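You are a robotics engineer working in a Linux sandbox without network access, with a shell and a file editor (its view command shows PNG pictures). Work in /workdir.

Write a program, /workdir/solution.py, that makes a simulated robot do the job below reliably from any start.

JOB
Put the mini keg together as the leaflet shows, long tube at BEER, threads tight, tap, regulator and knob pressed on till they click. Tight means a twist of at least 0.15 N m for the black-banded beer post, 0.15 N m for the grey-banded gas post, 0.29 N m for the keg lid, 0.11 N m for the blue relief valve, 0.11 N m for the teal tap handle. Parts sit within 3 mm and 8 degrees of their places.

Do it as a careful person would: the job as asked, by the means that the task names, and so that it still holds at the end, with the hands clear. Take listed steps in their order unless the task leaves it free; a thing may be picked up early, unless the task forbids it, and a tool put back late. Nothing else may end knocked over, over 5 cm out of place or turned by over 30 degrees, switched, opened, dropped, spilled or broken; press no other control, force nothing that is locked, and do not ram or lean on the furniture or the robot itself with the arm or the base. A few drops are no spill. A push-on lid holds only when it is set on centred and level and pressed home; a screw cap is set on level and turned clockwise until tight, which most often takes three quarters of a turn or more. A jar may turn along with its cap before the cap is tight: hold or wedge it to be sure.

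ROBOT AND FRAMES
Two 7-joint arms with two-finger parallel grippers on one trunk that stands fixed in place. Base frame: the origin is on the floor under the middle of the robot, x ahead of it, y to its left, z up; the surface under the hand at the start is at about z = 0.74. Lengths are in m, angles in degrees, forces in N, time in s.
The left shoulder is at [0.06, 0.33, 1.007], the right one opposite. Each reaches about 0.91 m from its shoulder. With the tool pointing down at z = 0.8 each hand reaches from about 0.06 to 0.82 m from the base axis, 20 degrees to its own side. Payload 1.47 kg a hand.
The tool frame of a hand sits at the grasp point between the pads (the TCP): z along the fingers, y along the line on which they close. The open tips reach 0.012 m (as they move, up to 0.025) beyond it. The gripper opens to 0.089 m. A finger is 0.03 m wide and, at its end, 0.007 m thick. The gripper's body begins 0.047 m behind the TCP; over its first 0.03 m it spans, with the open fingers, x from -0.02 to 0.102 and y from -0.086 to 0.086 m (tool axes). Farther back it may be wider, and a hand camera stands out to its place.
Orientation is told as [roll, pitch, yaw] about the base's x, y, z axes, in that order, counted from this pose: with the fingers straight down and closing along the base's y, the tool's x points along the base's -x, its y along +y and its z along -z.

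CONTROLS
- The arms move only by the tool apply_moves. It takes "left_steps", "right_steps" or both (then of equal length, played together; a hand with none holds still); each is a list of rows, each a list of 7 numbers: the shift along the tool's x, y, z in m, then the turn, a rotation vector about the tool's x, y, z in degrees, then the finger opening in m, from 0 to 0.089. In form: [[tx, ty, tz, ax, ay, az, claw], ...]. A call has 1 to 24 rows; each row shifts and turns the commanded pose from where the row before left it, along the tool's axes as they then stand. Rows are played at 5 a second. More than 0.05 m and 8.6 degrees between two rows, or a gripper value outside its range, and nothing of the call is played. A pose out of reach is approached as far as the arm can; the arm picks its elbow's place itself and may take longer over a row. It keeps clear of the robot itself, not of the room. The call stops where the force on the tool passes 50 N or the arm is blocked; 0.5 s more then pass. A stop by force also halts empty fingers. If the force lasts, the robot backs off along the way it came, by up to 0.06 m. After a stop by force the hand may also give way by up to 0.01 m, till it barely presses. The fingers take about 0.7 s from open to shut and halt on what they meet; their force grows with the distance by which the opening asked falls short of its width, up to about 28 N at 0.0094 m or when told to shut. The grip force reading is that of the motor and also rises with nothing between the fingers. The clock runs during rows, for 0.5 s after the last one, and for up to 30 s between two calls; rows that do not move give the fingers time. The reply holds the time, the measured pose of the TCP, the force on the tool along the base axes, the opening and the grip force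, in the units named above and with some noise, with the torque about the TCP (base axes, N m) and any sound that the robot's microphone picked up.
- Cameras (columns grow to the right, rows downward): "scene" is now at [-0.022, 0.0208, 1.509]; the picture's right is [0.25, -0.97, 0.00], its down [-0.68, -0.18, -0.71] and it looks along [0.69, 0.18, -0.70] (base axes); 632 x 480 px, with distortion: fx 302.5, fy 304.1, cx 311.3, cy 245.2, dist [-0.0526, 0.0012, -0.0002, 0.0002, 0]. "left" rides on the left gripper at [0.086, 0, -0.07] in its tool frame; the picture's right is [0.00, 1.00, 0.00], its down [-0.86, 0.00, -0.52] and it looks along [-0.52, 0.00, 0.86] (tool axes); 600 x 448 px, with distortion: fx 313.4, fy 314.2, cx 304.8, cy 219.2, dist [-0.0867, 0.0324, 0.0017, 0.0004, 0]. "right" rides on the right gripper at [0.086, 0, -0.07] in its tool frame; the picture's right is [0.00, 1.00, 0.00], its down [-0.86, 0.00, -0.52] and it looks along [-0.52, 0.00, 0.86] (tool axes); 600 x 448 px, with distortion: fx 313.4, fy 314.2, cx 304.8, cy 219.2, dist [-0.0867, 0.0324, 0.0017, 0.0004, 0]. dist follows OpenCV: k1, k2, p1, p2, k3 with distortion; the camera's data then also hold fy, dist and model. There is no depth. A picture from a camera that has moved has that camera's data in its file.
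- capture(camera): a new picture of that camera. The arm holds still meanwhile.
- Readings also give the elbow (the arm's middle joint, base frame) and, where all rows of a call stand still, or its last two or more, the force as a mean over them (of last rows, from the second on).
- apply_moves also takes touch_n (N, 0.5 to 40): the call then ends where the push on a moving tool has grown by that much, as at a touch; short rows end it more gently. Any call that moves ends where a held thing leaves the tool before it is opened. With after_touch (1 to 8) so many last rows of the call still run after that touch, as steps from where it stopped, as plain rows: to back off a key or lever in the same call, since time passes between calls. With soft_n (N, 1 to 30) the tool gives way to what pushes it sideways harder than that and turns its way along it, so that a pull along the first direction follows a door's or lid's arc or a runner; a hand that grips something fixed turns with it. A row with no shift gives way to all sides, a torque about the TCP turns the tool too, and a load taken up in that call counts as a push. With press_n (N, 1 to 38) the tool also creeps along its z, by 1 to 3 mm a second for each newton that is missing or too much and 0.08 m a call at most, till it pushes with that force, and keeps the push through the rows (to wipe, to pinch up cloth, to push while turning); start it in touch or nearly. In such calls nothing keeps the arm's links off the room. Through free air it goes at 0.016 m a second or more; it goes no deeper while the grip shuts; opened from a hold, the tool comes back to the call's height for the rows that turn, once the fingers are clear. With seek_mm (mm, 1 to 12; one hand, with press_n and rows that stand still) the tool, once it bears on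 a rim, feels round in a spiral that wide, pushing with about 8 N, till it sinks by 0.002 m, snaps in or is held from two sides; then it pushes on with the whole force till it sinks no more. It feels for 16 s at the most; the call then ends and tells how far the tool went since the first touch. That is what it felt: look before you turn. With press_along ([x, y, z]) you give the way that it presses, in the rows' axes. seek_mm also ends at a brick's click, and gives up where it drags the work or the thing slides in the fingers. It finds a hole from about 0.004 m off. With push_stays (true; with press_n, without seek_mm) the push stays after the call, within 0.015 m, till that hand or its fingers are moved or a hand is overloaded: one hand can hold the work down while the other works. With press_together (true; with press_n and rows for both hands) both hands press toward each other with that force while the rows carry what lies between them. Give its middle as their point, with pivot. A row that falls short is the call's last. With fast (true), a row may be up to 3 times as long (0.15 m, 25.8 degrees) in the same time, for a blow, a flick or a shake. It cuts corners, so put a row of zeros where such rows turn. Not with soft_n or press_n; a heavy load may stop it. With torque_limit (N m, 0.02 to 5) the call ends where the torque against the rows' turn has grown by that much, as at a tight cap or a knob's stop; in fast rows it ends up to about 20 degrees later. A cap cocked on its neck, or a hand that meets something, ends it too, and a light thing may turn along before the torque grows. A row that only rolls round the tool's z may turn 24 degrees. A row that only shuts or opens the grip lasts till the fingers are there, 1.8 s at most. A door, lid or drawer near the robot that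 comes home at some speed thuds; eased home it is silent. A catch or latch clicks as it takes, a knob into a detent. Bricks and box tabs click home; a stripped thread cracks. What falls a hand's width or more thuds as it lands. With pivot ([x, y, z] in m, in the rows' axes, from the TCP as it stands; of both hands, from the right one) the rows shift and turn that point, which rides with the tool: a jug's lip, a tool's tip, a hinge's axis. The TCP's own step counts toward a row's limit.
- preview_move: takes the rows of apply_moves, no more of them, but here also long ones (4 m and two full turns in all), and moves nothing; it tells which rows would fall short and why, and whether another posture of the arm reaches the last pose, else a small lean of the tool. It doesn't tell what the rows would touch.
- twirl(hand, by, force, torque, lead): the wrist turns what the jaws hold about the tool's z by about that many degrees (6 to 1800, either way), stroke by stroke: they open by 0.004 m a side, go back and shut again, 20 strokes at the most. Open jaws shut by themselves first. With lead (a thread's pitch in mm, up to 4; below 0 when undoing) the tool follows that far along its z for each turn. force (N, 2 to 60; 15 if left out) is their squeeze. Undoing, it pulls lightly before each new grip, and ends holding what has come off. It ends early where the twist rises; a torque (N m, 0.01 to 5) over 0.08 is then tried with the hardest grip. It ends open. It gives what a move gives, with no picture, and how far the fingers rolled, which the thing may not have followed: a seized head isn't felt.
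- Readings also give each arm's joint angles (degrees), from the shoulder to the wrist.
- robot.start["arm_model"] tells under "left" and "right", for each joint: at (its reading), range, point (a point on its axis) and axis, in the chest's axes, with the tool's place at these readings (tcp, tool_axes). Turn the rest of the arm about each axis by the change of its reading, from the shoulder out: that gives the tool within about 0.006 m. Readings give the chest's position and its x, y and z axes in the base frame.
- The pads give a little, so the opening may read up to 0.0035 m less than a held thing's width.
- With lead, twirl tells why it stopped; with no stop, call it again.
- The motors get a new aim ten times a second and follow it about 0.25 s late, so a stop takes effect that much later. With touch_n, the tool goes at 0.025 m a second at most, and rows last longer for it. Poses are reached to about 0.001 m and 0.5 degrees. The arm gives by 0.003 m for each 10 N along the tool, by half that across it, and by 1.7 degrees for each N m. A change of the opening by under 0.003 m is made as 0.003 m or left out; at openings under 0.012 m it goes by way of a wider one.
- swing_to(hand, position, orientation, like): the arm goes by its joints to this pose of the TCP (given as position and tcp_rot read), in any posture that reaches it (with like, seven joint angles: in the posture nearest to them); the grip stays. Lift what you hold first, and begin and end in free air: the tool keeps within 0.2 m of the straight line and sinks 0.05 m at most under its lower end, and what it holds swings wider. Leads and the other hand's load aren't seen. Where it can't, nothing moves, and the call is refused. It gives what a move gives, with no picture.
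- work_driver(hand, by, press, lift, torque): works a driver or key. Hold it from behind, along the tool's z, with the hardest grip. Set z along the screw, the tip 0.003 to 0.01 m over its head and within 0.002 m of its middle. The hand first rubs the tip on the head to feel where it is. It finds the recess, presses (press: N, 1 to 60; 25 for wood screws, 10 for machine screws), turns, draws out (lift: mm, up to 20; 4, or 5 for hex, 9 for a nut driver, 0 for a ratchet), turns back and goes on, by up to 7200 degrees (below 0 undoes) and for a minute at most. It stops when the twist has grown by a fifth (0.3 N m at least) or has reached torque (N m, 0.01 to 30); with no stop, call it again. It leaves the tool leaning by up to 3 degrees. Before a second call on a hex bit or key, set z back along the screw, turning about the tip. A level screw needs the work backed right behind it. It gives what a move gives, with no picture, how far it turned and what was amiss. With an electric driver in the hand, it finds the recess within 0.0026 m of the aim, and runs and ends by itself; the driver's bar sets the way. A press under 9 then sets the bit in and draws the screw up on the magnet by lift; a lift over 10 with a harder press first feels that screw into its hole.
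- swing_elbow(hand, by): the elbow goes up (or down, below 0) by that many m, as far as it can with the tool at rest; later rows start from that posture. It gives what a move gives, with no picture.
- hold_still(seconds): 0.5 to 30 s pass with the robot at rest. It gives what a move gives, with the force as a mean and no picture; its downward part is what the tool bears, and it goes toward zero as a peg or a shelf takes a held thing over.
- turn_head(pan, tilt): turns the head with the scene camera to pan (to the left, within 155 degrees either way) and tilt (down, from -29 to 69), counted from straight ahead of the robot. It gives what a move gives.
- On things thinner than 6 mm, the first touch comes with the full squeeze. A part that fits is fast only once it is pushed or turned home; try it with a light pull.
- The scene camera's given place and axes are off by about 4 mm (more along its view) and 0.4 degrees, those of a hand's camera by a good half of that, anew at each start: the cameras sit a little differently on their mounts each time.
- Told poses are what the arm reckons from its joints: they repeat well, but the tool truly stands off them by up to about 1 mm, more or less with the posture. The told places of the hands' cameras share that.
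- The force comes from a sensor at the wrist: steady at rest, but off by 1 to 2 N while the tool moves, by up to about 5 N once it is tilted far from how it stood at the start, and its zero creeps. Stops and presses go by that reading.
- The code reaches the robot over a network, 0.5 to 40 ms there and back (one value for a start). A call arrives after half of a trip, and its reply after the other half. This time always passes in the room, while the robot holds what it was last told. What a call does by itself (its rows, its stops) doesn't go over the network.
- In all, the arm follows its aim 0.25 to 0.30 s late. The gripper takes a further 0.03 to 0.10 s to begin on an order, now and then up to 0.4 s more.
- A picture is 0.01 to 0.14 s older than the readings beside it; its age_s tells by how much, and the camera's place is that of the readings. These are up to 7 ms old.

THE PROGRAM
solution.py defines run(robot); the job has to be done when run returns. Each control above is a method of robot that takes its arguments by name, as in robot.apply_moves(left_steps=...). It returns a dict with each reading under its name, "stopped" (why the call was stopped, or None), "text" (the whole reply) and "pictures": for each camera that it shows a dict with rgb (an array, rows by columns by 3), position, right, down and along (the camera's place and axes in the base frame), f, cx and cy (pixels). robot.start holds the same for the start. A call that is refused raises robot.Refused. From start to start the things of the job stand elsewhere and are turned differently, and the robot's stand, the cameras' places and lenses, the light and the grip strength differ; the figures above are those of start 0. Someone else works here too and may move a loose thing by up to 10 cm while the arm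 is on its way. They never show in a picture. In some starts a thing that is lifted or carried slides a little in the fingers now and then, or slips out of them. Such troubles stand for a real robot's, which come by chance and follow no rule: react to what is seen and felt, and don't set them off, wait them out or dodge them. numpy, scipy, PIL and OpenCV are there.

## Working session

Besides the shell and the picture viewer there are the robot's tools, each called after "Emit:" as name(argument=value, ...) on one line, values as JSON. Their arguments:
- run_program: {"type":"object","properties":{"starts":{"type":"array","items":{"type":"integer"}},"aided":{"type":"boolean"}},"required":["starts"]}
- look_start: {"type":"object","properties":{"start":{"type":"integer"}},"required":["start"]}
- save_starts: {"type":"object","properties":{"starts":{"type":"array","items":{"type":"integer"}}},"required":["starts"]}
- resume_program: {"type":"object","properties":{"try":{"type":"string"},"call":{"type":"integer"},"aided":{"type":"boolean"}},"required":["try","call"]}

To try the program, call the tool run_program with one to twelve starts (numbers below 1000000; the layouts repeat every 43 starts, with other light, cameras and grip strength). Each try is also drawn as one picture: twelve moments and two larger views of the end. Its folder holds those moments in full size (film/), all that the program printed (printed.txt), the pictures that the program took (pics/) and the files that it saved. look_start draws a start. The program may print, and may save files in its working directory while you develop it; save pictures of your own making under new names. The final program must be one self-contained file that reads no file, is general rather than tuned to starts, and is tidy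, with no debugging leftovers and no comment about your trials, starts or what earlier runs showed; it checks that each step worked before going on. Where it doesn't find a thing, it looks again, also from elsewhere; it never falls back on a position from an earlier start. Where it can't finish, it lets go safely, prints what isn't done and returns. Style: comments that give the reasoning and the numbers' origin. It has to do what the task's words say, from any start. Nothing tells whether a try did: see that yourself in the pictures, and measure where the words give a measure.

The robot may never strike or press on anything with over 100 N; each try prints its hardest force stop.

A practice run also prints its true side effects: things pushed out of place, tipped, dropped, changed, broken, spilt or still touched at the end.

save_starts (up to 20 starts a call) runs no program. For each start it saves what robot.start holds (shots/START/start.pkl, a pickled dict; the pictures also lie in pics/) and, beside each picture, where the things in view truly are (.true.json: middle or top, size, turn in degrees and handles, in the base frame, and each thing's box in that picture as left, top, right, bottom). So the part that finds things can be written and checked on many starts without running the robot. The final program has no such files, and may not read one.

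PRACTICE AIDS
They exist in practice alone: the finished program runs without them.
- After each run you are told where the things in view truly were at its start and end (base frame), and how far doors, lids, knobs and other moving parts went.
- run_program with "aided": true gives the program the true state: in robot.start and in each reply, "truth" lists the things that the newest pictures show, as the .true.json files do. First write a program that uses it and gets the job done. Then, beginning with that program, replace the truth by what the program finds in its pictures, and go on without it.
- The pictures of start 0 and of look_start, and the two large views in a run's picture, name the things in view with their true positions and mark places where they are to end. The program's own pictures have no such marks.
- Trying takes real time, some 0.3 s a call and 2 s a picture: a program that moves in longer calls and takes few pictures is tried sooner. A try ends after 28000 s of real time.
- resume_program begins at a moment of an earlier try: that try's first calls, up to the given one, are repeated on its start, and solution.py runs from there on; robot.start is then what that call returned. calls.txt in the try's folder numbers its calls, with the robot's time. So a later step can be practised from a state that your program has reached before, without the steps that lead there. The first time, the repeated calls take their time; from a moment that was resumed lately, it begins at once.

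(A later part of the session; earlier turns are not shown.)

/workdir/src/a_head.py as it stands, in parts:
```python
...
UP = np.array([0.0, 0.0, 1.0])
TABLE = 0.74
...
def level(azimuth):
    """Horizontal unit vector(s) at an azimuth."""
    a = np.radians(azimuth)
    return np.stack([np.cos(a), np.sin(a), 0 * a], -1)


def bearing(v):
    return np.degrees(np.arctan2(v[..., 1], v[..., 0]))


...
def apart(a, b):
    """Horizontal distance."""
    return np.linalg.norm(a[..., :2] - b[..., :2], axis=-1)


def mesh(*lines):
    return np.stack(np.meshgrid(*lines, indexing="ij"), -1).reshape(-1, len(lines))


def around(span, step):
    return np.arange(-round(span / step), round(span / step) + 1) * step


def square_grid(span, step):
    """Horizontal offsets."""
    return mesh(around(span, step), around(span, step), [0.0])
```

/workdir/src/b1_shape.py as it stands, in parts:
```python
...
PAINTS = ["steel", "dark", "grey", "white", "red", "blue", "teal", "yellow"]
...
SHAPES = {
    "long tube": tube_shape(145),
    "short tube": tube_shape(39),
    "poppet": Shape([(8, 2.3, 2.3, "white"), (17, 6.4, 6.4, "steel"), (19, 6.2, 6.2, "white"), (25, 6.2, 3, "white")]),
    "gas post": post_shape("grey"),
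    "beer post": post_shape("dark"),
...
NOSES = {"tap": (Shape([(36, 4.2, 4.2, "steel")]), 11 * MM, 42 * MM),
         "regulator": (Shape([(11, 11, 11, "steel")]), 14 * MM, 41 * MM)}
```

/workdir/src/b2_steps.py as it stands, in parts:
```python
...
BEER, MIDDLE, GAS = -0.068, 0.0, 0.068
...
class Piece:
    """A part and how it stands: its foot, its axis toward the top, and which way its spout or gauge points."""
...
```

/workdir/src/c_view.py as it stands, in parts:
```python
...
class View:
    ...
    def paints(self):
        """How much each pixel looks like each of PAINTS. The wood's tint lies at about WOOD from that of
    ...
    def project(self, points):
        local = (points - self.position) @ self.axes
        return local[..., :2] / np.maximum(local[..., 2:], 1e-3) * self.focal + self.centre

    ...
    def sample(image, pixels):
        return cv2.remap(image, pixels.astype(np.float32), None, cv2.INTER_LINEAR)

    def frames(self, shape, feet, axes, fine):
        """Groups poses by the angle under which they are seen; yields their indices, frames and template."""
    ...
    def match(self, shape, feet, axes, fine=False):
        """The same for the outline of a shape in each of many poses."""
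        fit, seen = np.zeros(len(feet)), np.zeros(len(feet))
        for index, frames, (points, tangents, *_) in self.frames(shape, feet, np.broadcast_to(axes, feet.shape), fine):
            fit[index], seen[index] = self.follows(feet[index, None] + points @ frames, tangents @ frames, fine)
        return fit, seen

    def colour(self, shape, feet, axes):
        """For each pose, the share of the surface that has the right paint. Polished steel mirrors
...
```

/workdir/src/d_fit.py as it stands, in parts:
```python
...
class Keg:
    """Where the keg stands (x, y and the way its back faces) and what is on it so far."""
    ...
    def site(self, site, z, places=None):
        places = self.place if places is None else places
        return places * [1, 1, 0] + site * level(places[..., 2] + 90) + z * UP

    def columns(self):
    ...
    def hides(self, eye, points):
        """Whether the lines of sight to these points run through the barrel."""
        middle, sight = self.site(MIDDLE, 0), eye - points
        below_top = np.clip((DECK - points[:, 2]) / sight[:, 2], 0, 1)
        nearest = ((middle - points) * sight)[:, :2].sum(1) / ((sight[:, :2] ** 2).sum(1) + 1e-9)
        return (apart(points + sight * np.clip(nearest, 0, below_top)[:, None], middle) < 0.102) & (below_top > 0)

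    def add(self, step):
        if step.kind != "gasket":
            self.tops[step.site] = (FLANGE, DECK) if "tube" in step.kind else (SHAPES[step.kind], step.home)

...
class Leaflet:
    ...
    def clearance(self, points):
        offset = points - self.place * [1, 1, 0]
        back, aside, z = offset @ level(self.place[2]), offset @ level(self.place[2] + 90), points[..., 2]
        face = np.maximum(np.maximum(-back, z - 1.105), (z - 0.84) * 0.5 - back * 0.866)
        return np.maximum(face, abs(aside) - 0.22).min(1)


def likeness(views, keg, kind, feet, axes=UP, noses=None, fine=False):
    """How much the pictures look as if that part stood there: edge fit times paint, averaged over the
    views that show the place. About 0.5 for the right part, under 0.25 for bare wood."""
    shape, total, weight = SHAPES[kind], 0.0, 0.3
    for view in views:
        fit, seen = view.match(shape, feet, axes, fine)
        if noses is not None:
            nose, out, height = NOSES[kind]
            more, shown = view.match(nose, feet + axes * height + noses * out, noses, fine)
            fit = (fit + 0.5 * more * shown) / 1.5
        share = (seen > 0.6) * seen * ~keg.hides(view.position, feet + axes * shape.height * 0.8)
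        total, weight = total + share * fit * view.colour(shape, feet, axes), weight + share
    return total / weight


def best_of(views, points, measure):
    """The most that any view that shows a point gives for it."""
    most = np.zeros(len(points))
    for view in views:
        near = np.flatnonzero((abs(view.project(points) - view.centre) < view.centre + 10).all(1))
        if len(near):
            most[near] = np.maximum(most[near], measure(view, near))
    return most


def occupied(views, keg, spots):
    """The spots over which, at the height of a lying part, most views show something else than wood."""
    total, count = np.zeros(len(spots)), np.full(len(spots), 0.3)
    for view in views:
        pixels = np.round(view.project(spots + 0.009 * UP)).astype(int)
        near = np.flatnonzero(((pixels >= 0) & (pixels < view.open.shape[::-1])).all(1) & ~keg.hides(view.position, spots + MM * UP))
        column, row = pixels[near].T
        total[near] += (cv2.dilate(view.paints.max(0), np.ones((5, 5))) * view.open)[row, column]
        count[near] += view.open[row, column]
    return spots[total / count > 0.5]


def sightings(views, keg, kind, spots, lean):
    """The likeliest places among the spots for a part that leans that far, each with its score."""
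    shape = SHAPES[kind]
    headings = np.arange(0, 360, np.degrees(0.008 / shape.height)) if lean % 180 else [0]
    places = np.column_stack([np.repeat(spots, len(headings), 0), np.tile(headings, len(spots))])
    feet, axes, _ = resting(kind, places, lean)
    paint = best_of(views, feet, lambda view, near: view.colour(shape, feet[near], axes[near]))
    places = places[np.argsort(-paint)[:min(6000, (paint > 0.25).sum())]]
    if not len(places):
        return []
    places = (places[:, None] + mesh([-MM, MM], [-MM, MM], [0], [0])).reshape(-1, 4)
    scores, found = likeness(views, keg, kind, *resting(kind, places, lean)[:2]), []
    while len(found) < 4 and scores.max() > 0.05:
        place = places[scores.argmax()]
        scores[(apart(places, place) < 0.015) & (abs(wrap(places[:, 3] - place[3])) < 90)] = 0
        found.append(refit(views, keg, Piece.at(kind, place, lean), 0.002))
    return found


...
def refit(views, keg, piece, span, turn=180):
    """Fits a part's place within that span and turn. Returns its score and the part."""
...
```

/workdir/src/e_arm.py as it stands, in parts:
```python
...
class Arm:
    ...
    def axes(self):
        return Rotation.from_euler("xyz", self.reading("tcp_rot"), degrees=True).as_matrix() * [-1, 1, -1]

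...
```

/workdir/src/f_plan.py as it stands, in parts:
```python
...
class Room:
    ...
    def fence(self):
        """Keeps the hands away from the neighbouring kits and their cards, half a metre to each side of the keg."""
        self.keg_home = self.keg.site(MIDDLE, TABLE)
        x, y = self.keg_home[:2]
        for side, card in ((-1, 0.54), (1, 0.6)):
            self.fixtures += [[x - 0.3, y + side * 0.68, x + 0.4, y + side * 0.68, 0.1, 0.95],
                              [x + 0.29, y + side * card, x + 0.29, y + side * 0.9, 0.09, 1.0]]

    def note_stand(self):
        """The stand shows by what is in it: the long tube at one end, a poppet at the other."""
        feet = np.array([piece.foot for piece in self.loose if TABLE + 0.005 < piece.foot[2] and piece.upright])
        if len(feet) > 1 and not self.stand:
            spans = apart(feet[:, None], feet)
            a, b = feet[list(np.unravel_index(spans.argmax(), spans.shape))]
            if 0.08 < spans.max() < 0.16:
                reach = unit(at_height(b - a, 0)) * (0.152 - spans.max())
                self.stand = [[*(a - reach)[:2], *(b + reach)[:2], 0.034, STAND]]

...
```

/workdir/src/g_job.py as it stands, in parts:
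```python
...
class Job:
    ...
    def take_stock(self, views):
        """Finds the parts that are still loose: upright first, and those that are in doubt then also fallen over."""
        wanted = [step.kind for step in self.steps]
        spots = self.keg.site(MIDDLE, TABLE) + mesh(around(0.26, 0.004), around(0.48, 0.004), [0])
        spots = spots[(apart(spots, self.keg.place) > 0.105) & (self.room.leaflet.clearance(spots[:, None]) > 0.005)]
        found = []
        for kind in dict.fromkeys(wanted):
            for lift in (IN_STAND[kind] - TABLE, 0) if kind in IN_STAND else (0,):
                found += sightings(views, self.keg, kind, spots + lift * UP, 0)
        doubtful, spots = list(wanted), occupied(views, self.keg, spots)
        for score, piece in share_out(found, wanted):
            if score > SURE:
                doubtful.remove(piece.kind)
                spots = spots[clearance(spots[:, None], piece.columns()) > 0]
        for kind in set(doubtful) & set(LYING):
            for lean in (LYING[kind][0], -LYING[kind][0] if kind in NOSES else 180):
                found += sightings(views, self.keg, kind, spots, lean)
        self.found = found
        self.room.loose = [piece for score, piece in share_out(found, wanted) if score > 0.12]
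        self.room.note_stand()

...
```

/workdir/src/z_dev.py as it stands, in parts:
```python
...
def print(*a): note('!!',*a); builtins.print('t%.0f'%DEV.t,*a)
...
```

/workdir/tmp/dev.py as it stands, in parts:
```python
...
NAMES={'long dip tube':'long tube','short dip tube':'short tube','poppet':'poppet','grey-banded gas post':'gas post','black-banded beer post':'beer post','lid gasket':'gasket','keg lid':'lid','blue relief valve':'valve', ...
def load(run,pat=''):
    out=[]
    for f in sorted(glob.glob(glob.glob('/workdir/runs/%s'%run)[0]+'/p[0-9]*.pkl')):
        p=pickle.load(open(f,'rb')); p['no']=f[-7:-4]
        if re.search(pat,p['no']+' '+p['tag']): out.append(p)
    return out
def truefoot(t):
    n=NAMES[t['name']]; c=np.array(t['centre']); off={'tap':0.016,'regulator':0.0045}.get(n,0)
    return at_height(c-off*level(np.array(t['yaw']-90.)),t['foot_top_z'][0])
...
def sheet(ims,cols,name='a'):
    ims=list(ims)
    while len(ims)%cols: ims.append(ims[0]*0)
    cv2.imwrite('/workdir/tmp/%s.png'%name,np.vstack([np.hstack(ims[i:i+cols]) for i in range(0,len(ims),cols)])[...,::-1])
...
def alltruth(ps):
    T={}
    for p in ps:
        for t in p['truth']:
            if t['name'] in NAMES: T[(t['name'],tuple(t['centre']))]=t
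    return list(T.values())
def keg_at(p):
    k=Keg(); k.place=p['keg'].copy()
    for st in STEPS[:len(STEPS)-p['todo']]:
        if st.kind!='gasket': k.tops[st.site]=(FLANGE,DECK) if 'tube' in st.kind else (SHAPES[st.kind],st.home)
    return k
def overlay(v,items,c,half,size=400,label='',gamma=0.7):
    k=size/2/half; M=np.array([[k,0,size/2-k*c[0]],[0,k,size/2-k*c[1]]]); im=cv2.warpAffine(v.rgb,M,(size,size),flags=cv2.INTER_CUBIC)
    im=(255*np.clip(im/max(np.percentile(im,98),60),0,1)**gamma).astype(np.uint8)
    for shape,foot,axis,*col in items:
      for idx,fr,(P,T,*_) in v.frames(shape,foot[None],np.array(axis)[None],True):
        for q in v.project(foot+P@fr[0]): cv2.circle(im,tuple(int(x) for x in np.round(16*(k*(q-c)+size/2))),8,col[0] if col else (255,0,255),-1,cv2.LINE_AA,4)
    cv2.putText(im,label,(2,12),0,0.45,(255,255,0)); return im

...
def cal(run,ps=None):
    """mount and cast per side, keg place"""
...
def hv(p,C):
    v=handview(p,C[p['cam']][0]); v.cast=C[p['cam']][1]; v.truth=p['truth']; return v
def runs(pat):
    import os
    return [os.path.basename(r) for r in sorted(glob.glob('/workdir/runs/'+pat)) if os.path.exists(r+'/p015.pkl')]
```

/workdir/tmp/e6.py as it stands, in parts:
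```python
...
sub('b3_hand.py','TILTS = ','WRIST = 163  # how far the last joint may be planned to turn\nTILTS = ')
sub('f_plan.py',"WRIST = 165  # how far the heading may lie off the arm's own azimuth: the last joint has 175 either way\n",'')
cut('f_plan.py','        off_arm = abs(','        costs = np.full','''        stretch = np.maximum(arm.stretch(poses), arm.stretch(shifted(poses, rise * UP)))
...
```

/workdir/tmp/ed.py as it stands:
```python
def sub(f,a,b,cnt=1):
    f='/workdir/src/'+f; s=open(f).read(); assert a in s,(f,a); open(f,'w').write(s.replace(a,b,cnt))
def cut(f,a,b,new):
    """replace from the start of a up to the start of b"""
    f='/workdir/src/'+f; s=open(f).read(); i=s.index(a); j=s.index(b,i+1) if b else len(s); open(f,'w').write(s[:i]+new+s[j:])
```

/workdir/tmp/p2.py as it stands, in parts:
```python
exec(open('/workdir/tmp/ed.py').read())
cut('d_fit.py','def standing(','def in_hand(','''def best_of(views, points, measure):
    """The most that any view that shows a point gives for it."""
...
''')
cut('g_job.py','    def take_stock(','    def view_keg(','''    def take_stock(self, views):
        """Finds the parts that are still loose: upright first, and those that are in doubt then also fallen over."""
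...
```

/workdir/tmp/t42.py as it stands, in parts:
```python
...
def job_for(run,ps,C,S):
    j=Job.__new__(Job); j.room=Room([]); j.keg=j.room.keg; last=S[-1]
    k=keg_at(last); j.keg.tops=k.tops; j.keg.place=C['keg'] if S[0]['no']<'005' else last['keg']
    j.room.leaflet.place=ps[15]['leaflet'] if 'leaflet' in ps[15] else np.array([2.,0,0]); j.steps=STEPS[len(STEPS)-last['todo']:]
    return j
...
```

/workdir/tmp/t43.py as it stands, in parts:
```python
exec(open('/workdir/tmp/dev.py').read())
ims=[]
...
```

View /workdir/tmp/a.png

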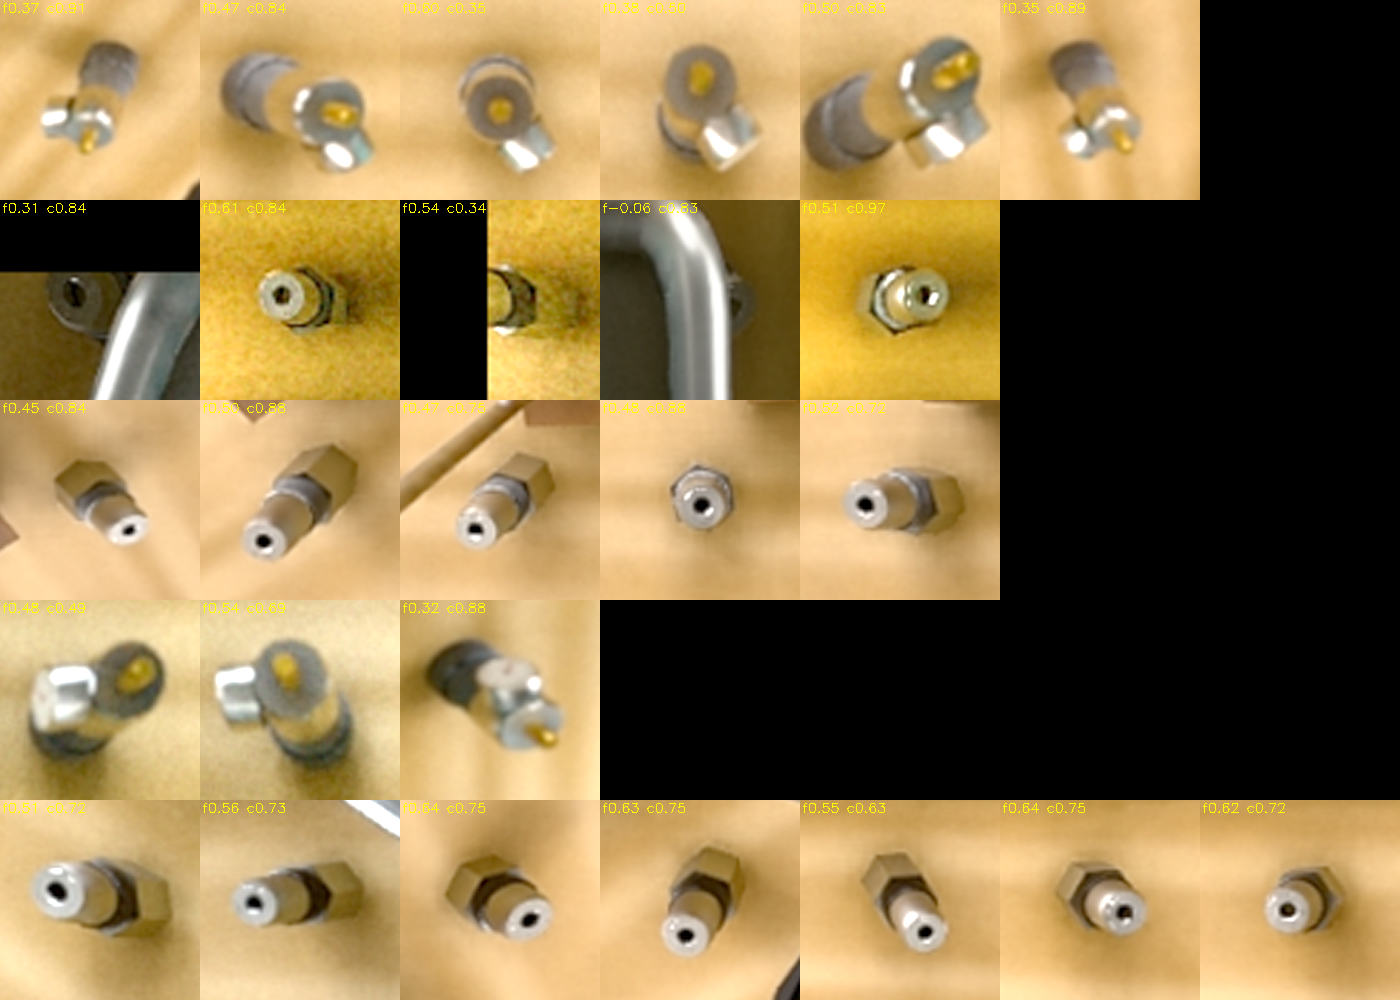

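```bash
cd /workdir; cat > tmp/p3.py <<'E'
exec(open('/workdir/tmp/ed.py').read())
cut('d_fit.py','def best_of(','def occupied(','''def averaged(views, keg, points, measure):
    """The mean of a measure over the views that show each point. The measure takes a view and the points' indices."""
    total, count = np.zeros(len(points)), np.full(len(points), 0.3)
    for view in views:
        pixels = view.project(points)
        near = np.flatnonzero(((pixels > 4) & (pixels < np.subtract(view.open.shape[::-1], 5))).all(1))
        near = near[(view.open[tuple(pixels[near].T[::-1].astype(int))] > 0) & ~keg.hides(view.position, points[near])]
        if len(near):
            total[near] += measure(view, near)
            count[near] += 1
    return total / count


''')
cut('d_fit.py','def occupied(','def sightings(','''def occupied(views, keg, spots):
    """The spots over which, at the height of a lying part, most views show something else than wood."""
    points = spots + 0.009 * UP

    def painted(view, near):
        return cv2.dilate(view.paints.max(0), np.ones((5, 5)))[tuple(view.project(points[near]).T[::-1].astype(int))]
    return spots[averaged(views, keg, points, painted) > 0.5]


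''')
sub('d_fit.py','''    paint = best_of(views, feet, lambda view, near: view.colour(shape, feet[near], axes[near]))
    places = places[np.argsort(-paint)[:min(6000, (paint > 0.25).sum())]]
''','''    paint = averaged(views, keg, feet + 0.8 * shape.height * axes, lambda view, near: view.colour(shape, feet[near], axes[near]))
    places = places[np.argsort(-paint)[:min(2500, (paint > 0.2).sum())]]
''')
cut('d_fit.py','''    shape, total, weight = SHAPES[kind], 0.0, 0.3''','def averaged(','''    shape, axes = SHAPES[kind], np.broadcast_to(axes, feet.shape)

    def measure(view, near):
        fit, seen = view.match(shape, feet[near], axes[near])
        fit *= np.minimum(seen / 0.6, 1)
        if noses is not None:
            nose, out, height = NOSES[kind]
            more, shown = view.match(nose, (feet + axes * height + noses * out)[near], noses[near])
            fit = (fit + 0.5 * more * shown) / 1.35
        return fit * view.colour(shape, feet[near], axes[near])
    return averaged(views, keg, feet + 0.8 * shape.height * axes, measure)


''')
sub('d_fit.py','def likeness(views, keg, kind, feet, axes=UP, noses=None, fine=False):','def likeness(views, keg, kind, feet, axes=UP, noses=None):')
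sub('d_fit.py','''        return (apart(points + sight * np.clip(nearest, 0, below_top)[:, None], middle) < 0.102) & (below_top > 0)''',
'''        return (apart(points + sight * np.clip(nearest, 0, below_top)[:, None], middle) < 0.102) & (below_top > 0)''')
sub('g_job.py','''        spots = self.keg.site(MIDDLE, TABLE) + mesh(around(0.26, 0.004), around(0.48, 0.004), [0])
        spots = spots[(apart(spots, self.keg.place) > 0.105) & (self.room.leaflet.clearance(spots[:, None]) > 0.005)]
''','''        spots = self.room.table()
''')
sub('f_plan.py','''    def note_stand(self):''','''    def table(self):
        """Spots all over the free table, 4 mm apart. Its front edge is 0.24 before the keg."""
        spots = self.keg_home + mesh(np.arange(-0.232, 0.3, 0.004), around(0.52, 0.004), [0])
        return spots[(clearance(spots[:, None], [*self.keg.columns(), *self.fixtures]) > 0.003)
                     & (self.leaflet.clearance(spots[:, None]) > 0)]

    def note_stand(self):''')
sub('f_plan.py','''[x + 0.29, y + side * card, x + 0.29, y + side * 0.9, 0.09, 1.0]''','''[x + 0.27, y + side * card, x + 0.27, y + side * 0.9, 0.1, 1.0]''')
sub('f_plan.py','''((-1, 0.54), (1, 0.6))''','''((-1, 0.53), (1, 0.61))''')
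E
python3 tmp/p3.py; sed -i "s/j.steps=STEPS\[len(STEPS)-last\['todo'\]:\]/j.steps=STEPS[len(STEPS)-last['todo']:] if run<'025' or run>='027' else list(STEPS); j.room.fence()/; s/j.keg.tops=k.tops;/j.keg.tops=k.tops if run<'025' or run>='027' else Keg().tops;/" tmp/t42.py; OMP_NUM_THREADS=1 timeout 570 python3 tmp/t42.py '026_*' '024_start[26]' '024_start21' '024_start27' > tmp/o1; cat tmp/o1
```

```text
026_start13 first 13s
  MISSED long tube tilt 0 rel [0.034 0.288 0.08 ] score 0.00 nose 0 rival 0.00  0
  ghost long tube lean 0 rel [0.106 0.5   0.081] 0.31
  FALSE long tube lean 0 rel [0.105 0.506 0.073] 0.32
  ghost poppet lean 0 rel [-0.041 -0.505  0.012] 0.27
  ghost gas post lean 0 rel [-0.041 -0.498  0.02 ] 0.28
026_start13 026 10s
  MISSED gasket tilt 0 rel [-0.12  -0.131  0.003] score 0.43 nose 0 rival 0.31 knob 0
  ok beer post tilt 90 rel [-0.081  0.344  0.012] score 0.43 nose 0 rival 0.40 gas post 93
  MISSED gas post tilt 83 rel [-0.159 -0.126  0.014] score 0.38 nose 0 rival 0.32 beer post 93
  MISSED valve tilt 90 rel [-0.172  0.039  0.011] score 0.00 nose 0 rival 0.40 valve 0
  ok handle tilt 87 rel [-0.133  0.057  0.012] score 0.75 nose 0 rival 0.33 handle 87
  MISSED knob tilt 89 rel [-0.123 -0.128  0.013] score 0.00 nose 0 rival 0.43 gasket 0
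  ghost long tube lean 0 rel [0.116 0.518 0.081] 0.34
  ghost long tube lean 0 rel [-0.229  0.176  0.081] 0.24
  ghost long tube lean 0 rel [0.116 0.523 0.073] 0.33
  ghost poppet lean 0 rel [-0.024 -0.468  0.032] 0.30
  ghost poppet lean 0 rel [-0.026 -0.474  0.012] 0.30
  FALSE gas post lean 0 rel [-0.028 -0.473  0.02 ] 0.30
  FALSE gasket lean 0 rel [-0.028  0.508  0.003] 0.24
  ghost lid lean 0 rel [0.295 0.337 0.009] 0.24
026_start13 026+ 17s
  MISSED gasket tilt 0 rel [-0.12  -0.131  0.003] score 0.42 nose 0 rival 0.31 knob 0
  ok beer post tilt 90 rel [-0.081  0.344  0.012] score 0.45 nose 0 rival 0.12 poppet 0
  MISSED gas post tilt 83 rel [-0.159 -0.126  0.014] score 0.00 nose 0 rival 0.31 beer post 93
  MISSED valve tilt 90 rel [-0.172  0.039  0.011] score 0.00 nose 0 rival 0.41 valve 0
  ok handle tilt 87 rel [-0.133  0.057  0.012] score 0.71 nose 0 rival 0.28 handle 87
  MISSED knob tilt 89 rel [-0.123 -0.128  0.013] score 0.00 nose 0 rival 0.42 gasket 0
  ghost long tube lean 0 rel [-0.229  0.176  0.081] 0.24
  ghost poppet lean 0 rel [-0.026 -0.474  0.012] 0.28
  FALSE gas post lean 0 rel [-0.028 -0.474  0.02 ] 0.32
  ghost beer post lean 0 rel [-0.028 -0.474  0.02 ] 0.22
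  FALSE gasket lean 0 rel [-0.024  0.506  0.003] 0.22
026_start19 first 10s
  MISSED long tube tilt 0 rel [0.086 0.319 0.08 ] score 0.00 nose 0 rival 0.00  0
  MISSED short tube tilt 85 rel [0.152 0.154 0.005] score 0.00 nose 0 rival 0.00  0
  MISSED gas post tilt 0 rel [-0.142 -0.006  0.02 ] score 0.37 nose 0 rival 0.36 beer post 0
  ghost long tube lean 0 rel [0.105 0.507 0.073] 0.23
  ghost poppet lean 0 rel [-0.039 -0.503  0.012] 0.24
  FALSE gas post lean 0 rel [-0.042 -0.498  0.02 ] 0.26
  ghost lid lean 0 rel [ 0.285 -0.261  0.009] 0.26
  ghost gas post lean 93 rel [ 0.2   -0.46   0.013] 0.24
  FALSE long tube lean 89 rel [-0.187  0.52   0.006] 0.25
026_start19 026 8s
  ok short tube tilt 85 rel [0.15  0.15  0.005] score 0.31 nose 0 rival 0.00  0
  MISSED gasket tilt 0 rel [-0.135  0.187  0.003] score 0.17 nose 0 rival 0.29 regulator -94
  MISSED beer post tilt 96 rel [-0.064  0.264  0.012] score 0.00 nose 0 rival 0.41 gas post 93
  MISSED gas post tilt 0 rel [-0.141 -0.01   0.02 ] score 0.38 nose 0 rival 0.35 beer post 0
  ok regulator tilt 102 rel [-0.122  0.185  0.018] score 0.29 nose 0 rival 0.29 gas post 93
  MISSED lid tilt 0 rel [-0.048 -0.183  0.009] score 0.38 nose 0 rival 0.20 handle 180
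  MISSED handle tilt 0 rel [-0.047 -0.207  0.045] score 0.00 nose 0 rival 0.22 handle 0
  ghost long tube lean 0 rel [0.107 0.498 0.081] 0.25
  ghost long tube lean 0 rel [0.105 0.506 0.073] 0.26
  ghost short tube lean 0 rel [-0.039 -0.497  0.019] 0.22
  ghost poppet lean 0 rel [-0.038 -0.498  0.032] 0.28
  ghost poppet lean 0 rel [-0.04  -0.503  0.012] 0.29
  ghost gas post lean 0 rel [-0.043 -0.502  0.02 ] 0.29
  FALSE gasket lean 0 rel [0.076 0.478 0.003] 0.19
  FALSE lid lean 0 rel [ 0.282 -0.265  0.009] 0.28
  ghost short tube lean 85 rel [ 0.291 -0.31   0.006] 0.25
  ghost lid lean 90 rel [0.287 0.176 0.029] 0.27
026_start19 026+ 16s
  ok short tube tilt 85 rel [0.15  0.15  0.005] score 0.36 nose 0 rival 0.00  0
  MISSED gasket tilt 0 rel [-0.135  0.187  0.003] score 0.16 nose 0 rival 0.29 gas post 93
  MISSED beer post tilt 96 rel [-0.064  0.264  0.012] score 0.00 nose 0 rival 0.42 gas post 93
  MISSED gas post tilt 0 rel [-0.141 -0.01   0.02 ] score 0.40 nose 0 rival 0.36 beer post 0
  MISSED regulator tilt 102 rel [-0.122  0.185  0.018] score 0.25 nose 0 rival 0.29 gas post 93
  MISSED handle tilt 0 rel [-0.047 -0.207  0.045] score 0.00 nose 0 rival 0.23 handle 0
  ghost poppet lean 0 rel [-0.038 -0.499  0.032] 0.24
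  ghost poppet lean 0 rel [-0.04  -0.504  0.012] 0.28
  ghost gas post lean 0 rel [-0.043 -0.504  0.02 ] 0.30
  FALSE gasket lean 0 rel [0.078 0.477 0.003] 0.18
026_start25 first 12s
  ghost poppet lean 0 rel [-0.041 -0.504  0.012] 0.24
  ghost gas post lean 0 rel [-0.042 -0.498  0.02 ] 0.25
026_start25 027 12s
  ok tap tilt 99 rel [-0.096 -0.362  0.01 ] score 0.43 nose 0 rival 0.36 tap -98
  ok gas post tilt 90 rel [-0.22  -0.18   0.012] score 0.38 nose 0 rival 0.27 short tube 85
  ok regulator tilt 93 rel [-0.194  0.214  0.014] score 0.26 nose 0 rival 0.25 regulator -94
  MISSED knob tilt 180 rel [ 0.055 -0.196  0.007] score 0.00 nose 0 rival 0.48 knob 0
  ghost long tube lean 0 rel [0.104 0.498 0.081] 0.26
  ghost long tube lean 0 rel [0.104 0.504 0.073] 0.28
  ghost poppet lean 0 rel [-0.041 -0.498  0.032] 0.28
  ghost poppet lean 0 rel [-0.046 -0.509  0.012] 0.28
  ghost gas post lean 0 rel [-0.047 -0.502  0.02 ] 0.26
  ghost short tube lean 85 rel [ 0.196 -0.459  0.006] 0.28
026_start25 027+ 20s
  ok tap tilt 99 rel [-0.096 -0.362  0.01 ] score 0.42 nose 0 rival 0.35 tap -98
  ok gas post tilt 90 rel [-0.22  -0.18   0.012] score 0.38 nose 0 rival 0.10 poppet 0
  ok regulator tilt 93 rel [-0.194  0.214  0.014] score 0.28 nose 0 rival 0.25 regulator -94
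  MISSED knob tilt 180 rel [ 0.055 -0.196  0.007] score 0.00 nose 0 rival 0.49 knob 0
  ghost poppet lean 0 rel [-0.042 -0.499  0.032] 0.24
  ghost poppet lean 0 rel [-0.048 -0.508  0.012] 0.27
  ghost gas post lean 0 rel [-0.046 -0.504  0.02 ] 0.28
026_start3 first 13s
  ghost long tube lean 0 rel [0.105 0.504 0.073] 0.22
  ghost poppet lean 0 rel [-0.039 -0.498  0.012] 0.24
  ghost gas post lean 0 rel [-0.042 -0.497  0.02 ] 0.27
  ghost lid lean 0 rel [0.294 0.25  0.009] 0.25
026_start3 027 10s
  ok beer post tilt 90 rel [-0.19  -0.313  0.012] score 0.44 nose 0 rival 0.43 gas post 93
  ok tap tilt 99 rel [-0.179  0.007  0.01 ] score 0.36 nose 0 rival 0.26 tap -98
  ok gas post tilt 97 rel [-0.141 -0.177  0.012] score 0.37 nose 0 rival 0.31 beer post 93
  MISSED valve tilt 90 rel [-0.177 -0.083  0.011] score 0.00 nose 0 rival 0.48 valve 0
  ghost long tube lean 0 rel [0.112 0.5   0.081] 0.32
  ghost long tube lean 0 rel [0.112 0.506 0.073] 0.33
  ghost poppet lean 0 rel [-0.03  -0.49   0.032] 0.30
  ghost poppet lean 0 rel [-0.032 -0.494  0.012] 0.30
  ghost gas post lean 0 rel [-0.034 -0.494  0.02 ] 0.30
  ghost gas post lean 93 rel [0.3   0.244 0.013] 0.24
026_start3 027+ 18s
  ok beer post tilt 90 rel [-0.19  -0.313  0.012] score 0.46 nose 0 rival 0.46 gas post 93
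  ok tap tilt 99 rel [-0.179  0.007  0.01 ] score 0.38 nose 0 rival 0.28 tap -98
  ok gas post tilt 97 rel [-0.141 -0.177  0.012] score 0.38 nose 0 rival 0.31 beer post 93
  MISSED valve tilt 90 rel [-0.177 -0.083  0.011] score 0.00 nose 0 rival 0.47 valve 0
  ghost poppet lean 0 rel [-0.032 -0.497  0.012] 0.29
  ghost gas post lean 0 rel [-0.034 -0.495  0.02 ] 0.30
024_start2 first 10s
  ghost poppet lean 0 rel [-0.038 -0.5    0.012] 0.25
  ghost gas post lean 0 rel [-0.041 -0.498  0.02 ] 0.29
024_start2 034 4s
  FALSE beer post lean 0 rel [-0.043 -0.499  0.02 ] 0.21
  ghost lid lean 0 rel [0.279 0.273 0.009] 0.24
024_start2 048 5s
  FALSE lid lean 90 rel [ 0.28  -0.186  0.029] 0.46
  ghost lid lean 90 rel [ 0.291 -0.189  0.029] 0.37
  ghost lid lean 90 rel [ 0.278 -0.187  0.029] 0.35
  ghost lid lean 90 rel [ 0.293 -0.19   0.029] 0.42
024_start2 058 3s
  FALSE regulator lean -93 rel [ 0.2   -0.456  0.015] 0.15
024_start6 first 13s
  MISSED long tube tilt 0 rel [-0.011  0.306  0.08 ] score 0.00 nose 0 rival 0.00  0
  ghost poppet lean 0 rel [-0.043 -0.504  0.012] 0.25
  ghost gas post lean 0 rel [-0.042 -0.498  0.02 ] 0.30
  ghost lid lean 0 rel [ 0.296 -0.212  0.009] 0.24
  FALSE long tube lean 89 rel [-0.188  0.514  0.006] 0.26
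024_start6 052 3s
  ok tap tilt 99 rel [ 0.073 -0.158  0.01 ] score 0.38 nose 0 rival 0.28 tap -98
024_start6 061 2s
  MISSED regulator tilt 93 rel [ 0.093 -0.35   0.014] score 0.41 nose 0 rival 0.41 regulator -94
024_start21 first 11s
  ghost long tube lean 0 rel [0.105 0.506 0.073] 0.22
  ghost poppet lean 0 rel [-0.042 -0.502  0.012] 0.25
  ghost gas post lean 0 rel [-0.043 -0.497  0.02 ] 0.27
  ghost gas post lean 93 rel [ 0.2   -0.458  0.013] 0.23
024_start21 028 4s
  ghost gas post lean 0 rel [-0.043 -0.497  0.02 ] 0.26
024_start21 028+ 9s
  ghost gas post lean 0 rel [-0.043 -0.497  0.02 ] 0.26
  ghost regulator lean 0 rel [ 0.284 -0.214  0.032] 0.23
  ghost regulator lean -93 rel [ 0.275 -0.215  0.015] 0.23
024_start27 first 9s
  ghost poppet lean 0 rel [-0.041 -0.504  0.012] 0.27
  ghost gas post lean 0 rel [-0.04  -0.498  0.02 ] 0.27
024_start27 044 3s
024_start27 054 4s
  ok tap tilt 99 rel [ 0.162 -0.063  0.01 ] score 0.32 nose 0 rival 0.26 tap -98
024_start27 064 3s
  FALSE regulator lean -93 rel [ 0.152 -0.055  0.015] 0.21
long tube  up    true [0 0 0] med 0.40 false [0.33 0.33 0.34]
long tube  lying true [] med 0.00 false [0.22 0.25 0.26]
short tube up    true [0.29 0.33 0.34] med 0.39 false [0.16 0.22]
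short tube lying true [0.   0.31 0.36] med 0.31 false [0.2  0.25 0.28]
poppet     up    true [0.37 0.4  0.4 ] med 0.51 false [0.3 0.3 0.3]
gas post   up    true [0.28 0.31 0.32] med 0.37 false [0.3  0.3  0.32]
gas post   lying true [0.   0.37 0.38] med 0.38 false [0.23 0.24 0.24]
beer post  up    true [0.34 0.36 0.37] med 0.40 false [0.21 0.21 0.22]
beer post  lying true [0.   0.   0.43] med 0.43 false [0.16 0.17 0.19]
gasket     up    true [0.16 0.17 0.42] med 0.60 false [0.22 0.22 0.24]
lid        up    true [0.34 0.38 0.47] med 0.58 false [0.25 0.26 0.28]
lid        lying true [] med 0.00 false [0.37 0.42 0.46]
valve      up    true [0.49 0.54 0.56] med 0.63 false [0.06]
valve      lying true [0 0 0] med 0.00 false []
tap        up    true [0.23 0.25 0.25] med 0.34 false [0.07 0.07 0.07]
tap        lying true [0.32 0.36 0.38] med 0.38 false [0.1  0.11 0.12]
regulator  up    true [0.18 0.24 0.24] med 0.27 false [0.2  0.21 0.23]
regulator  lying true [0.25 0.26 0.28] med 0.28 false [0.21 0.21 0.23]
handle     up    true [0.   0.   0.46] med 0.52 false [0.07]
handle     lying true [0.71 0.75] med 0.73 false [0.1  0.11]
knob       up    true [0.55 0.56 0.57] med 0.59 false [0.05]
knob       lying true [0 0 0] med 0.00 false []
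```

```bash
cd /workdir; cat > tmp/t44.py <<'E'
exec(open('/workdir/tmp/dev.py').read())
def rel(v):
    small=cv2.resize(v.light*45,None,fx=0.25,fy=0.25).clip(0,255).astype(np.uint8)
    return v.light-cv2.resize(cv2.medianBlur(small,25),v.light.shape[::-1])/45
for run in runs('02[456]_*'):
    if run.startswith('025'): continue
    ps=load(run); C=cal(run,ps); S=[p for p in ps if p['cam']!='scene'][:14]; vs=[hv(p,C) for p in S]; keg=Keg(); keg.place=C['keg']; out=[]
    for kind in('gas post','beer post','regulator','tap'):
        t=[t for t in alltruth(S) if NAMES[t['name']]==kind][0]; f=truefoot(t); sh=SHAPES[kind]
        s,q=refit(vs,keg,Piece(kind,f,UP,level(t['yaw']-90.) if kind in NOSES else None),0.003); L=[]
        for v in vs:
            fit,seen=v.match(sh,q.foot[None],UP)
            if seen[0]<0.9 or keg.hides(v.position,q.foot[None]+0.01*UP)[0]: continue
            for idx,fr,(_,_,P,N,pa) in v.frames(sh,q.foot[None],UP[None],True):
                m=(pa==PAINTS.index('dark' if kind in('beer post','tap') else 'grey'))&(P[:,2]<0.035)
                if m.any(): L+=list(v.sample(rel(v).astype(np.float32),v.project(q.foot+P[m]@fr[0])[None])[0])
        out.append('%s %s'%(kind[:4],np.percentile(L,[20,50,80]).round(2)))
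    t=[t for t in alltruth(S) if NAMES[t['name']]=='long tube'][0]; f=truefoot(t); sh=SHAPES['long tube']
    F=f+square_grid(0.008,0.002); pa=averaged(vs,keg,F+0.8*sh.height*UP,lambda v,n:v.colour(sh,F[n],UP)); lk=likeness(vs,keg,'long tube',F)
    print(run,*out,'tube paint %.2f like %.2f'%(pa.max(),lk.max()),(F[lk.argmax()]-f)[:2]*1000,t['tilt'],(pa>0.2).sum())
E
python3 tmp/t44.py
```

```text
024_start11 gas  [-0.76 -0.44 -0.2 ] beer [-1.8  -1.25 -0.85] regu [-0.94 -0.73 -0.5 ] tap [-1.58 -1.35 -0.84] tube paint 0.72 like 0.39 [0. 0.] 0 54
024_start2 gas  [-0.76 -0.44 -0.3 ] beer [-1.34 -1.06 -0.85] regu [-0.88 -0.7  -0.46] tap [-1.45 -1.15 -0.45] tube paint 0.64 like 0.32 [0. 0.] 0 44
024_start21 gas  [-1.05 -0.7  -0.52] beer [-1.49 -1.27 -0.76] regu [-1.15 -0.41 -0.22] tap [-1.66 -1.3  -0.79] tube paint 0.79 like 0.46 [0. 0.] 0 65
024_start26 gas  [-1.09 -0.48 -0.3 ] beer [-2.01 -1.5  -1.1 ] regu [-1.39 -1.01 -0.66] tap [-2.01 -1.65 -0.98] tube paint 0.61 like 0.33 [0. 0.] 0 50
024_start27 gas  [-1.24 -0.98 -0.63] beer [-1.71 -1.42 -0.98] regu [-1.45 -1.11 -0.38] tap [-1.95 -1.48 -1.08] tube paint 0.60 like 0.33 [0. 2.] 0 66
024_start5 gas  [-0.92 -0.4  -0.17] beer [-1.75 -1.5  -0.71] regu [-1.01 -0.59 -0.2 ] tap [-1.77 -1.44 -0.88] tube paint 0.80 like 0.47 [0. 0.] 0 57
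024_start6 gas  [-1.35 -0.97 -0.45] beer [-1.67 -1.27 -0.78] regu [-0.97 -0.67 -0.36] tap [-1.75 -1.27 -0.15] tube paint 0.68 like 0.39 [-2.  0.] 0 53
024_start9 gas  [-1.13 -0.69 -0.34] beer [-1.54 -1.2  -0.82] regu [-0.82 -0.57 -0.37] tap [-1.79 -1.42 -0.69] tube paint 0.81 like 0.45 [0. 2.] 0 63
026_start13 gas  [-1.42 -0.94 -0.5 ] beer [-1.78 -1.39 -1.  ] regu [-0.89 -0.57 -0.22] tap [-1.63 -1.16 -0.43] tube paint 0.57 like 0.35 [0. 0.] 0 61
026_start19 gas  [-1.31 -0.96 -0.33] beer [-1.57 -1.27 -0.71] regu [-0.88 -0.7  -0.4 ] tap [-1.67 -1.39 -1.07] tube paint 0.55 like 0.30 [0. 0.] 0 50
026_start25 gas  [-1.17 -0.83 -0.44] beer [-1.54 -1.12 -0.91] regu [-1.36 -0.91 -0.47] tap [-1.7  -1.37 -0.83] tube paint 0.76 like 0.38 [0. 0.] 0 80
026_start3 gas  [-1.18 -1.   -0.86] beer [-1.32 -1.03 -0.8 ] regu [-1.02 -0.8  -0.48] tap [-1.71 -1.32 -0.92] tube paint 0.84 like 0.48 [0. 0.] 0 60
```

```bash
cd /workdir; cat > tmp/t45.py <<'E'
exec(open('/workdir/tmp/dev.py').read())
def rel(v):
    small=cv2.resize(v.light*45,None,fx=0.25,fy=0.25).clip(0,255).astype(np.uint8)
    return (v.light-cv2.resize(cv2.medianBlur(small,25),v.light.shape[::-1])/45).astype(np.float32)
I={'gas post':[],'beer post':[]}
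for run in runs('02[46]_*'):
    ps=load(run); C=cal(run,ps); done=set()
    for p in ps:
        if not p['tag'].startswith('approach'): continue
        v=hv(p,C); keg=keg_at(p)
        for t in p['truth']:
            kind=NAMES.get(t['name'])
            if kind in I and kind not in done and t['tilt']<5 and t['centre'][2]<0.8 and np.linalg.norm(np.array(t['centre'])-v.hand[0])<0.08 and apart(np.array(t['centre']),v.hand[0])<0.02:
                done.add(kind); s,q=refit([v],keg,Piece(kind,truefoot(t)),0.004)
                a=bearing(v.position-q.foot)+np.arange(-50,51,5.); P=np.vstack([q.foot+0.0108*level(a)+z*UP for z in(0.0205,0.0215,0.0225)])
                px=v.project(P)[None]; L=v.sample(rel(v),px)[0]; T=v.sample(v.tint,px)[0]-v.cast
                print(run,kind,np.percentile(L,[20,50,80]).round(2),np.median(T,0).round(2))
                I[kind].append(overlay(v,[],v.project(q.middle),55,180,run[4:]+' %.2f'%np.median(L),gamma=1))
n=max(map(len,I.values())); ims=[]
for k in I: ims+=(I[k]+[I[k][0]*0]*16)[:16]
sheet(ims,8)
E
python3 tmp/t45.py
```

```text
024_start11 gas post [-0.18 -0.05 -0.02] [-0.04  0.17]
024_start2 gas post [-0.12 -0.1  -0.06] [-0.05  0.1 ]
024_start2 beer post [-1.05 -0.92 -0.89] [ 0.19 -0.37]
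024_start26 gas post [-0.46 -0.15  0.08] [-0.01  0.06]
024_start26 beer post [-1.82 -1.56 -1.36] [ 0.21 -0.42]
024_start27 gas post [-0.5  -0.29 -0.07] [0.01 0.07]
024_start27 beer post [-1.61 -1.43 -1.33] [ 0.23 -0.52]
024_start5 gas post [-0.27 -0.01  0.25] [-0.02  0.07]
024_start5 beer post [-1.31 -1.16 -1.04] [ 0.26 -0.54]
024_start6 gas post [-0.41 -0.22 -0.09] [-0.02  0.07]
024_start6 beer post [-1.36 -1.28 -1.22] [ 0.28 -0.57]
024_start9 gas post [-0.76 -0.64 -0.33] [ 0.18 -0.67]
024_start9 beer post [-1.75 -1.56 -1.32] [ 0.2  -0.43]
026_start13 gas post [-0.16  0.01  0.1 ] [-0.04  0.17]
026_start13 beer post [-1.33 -1.27 -1.12] [ 0.26 -0.68]
026_start19 gas post [-0.69 -0.52 -0.36] [ 0.05 -0.2 ]
026_start19 beer post [-1.35 -1.27 -1.12] [ 0.25 -0.66]
026_start25 gas post [-0.33 -0.11  0.  ] [-0.05  0.21]
026_start25 beer post [-1.63 -1.47 -1.22] [ 0.18 -0.59]
026_start3 gas post [-0.18 -0.11 -0.08] [-0.06  0.17]
026_start3 beer post [-1.91 -1.42 -0.97] [ 0.3  -0.51]
```

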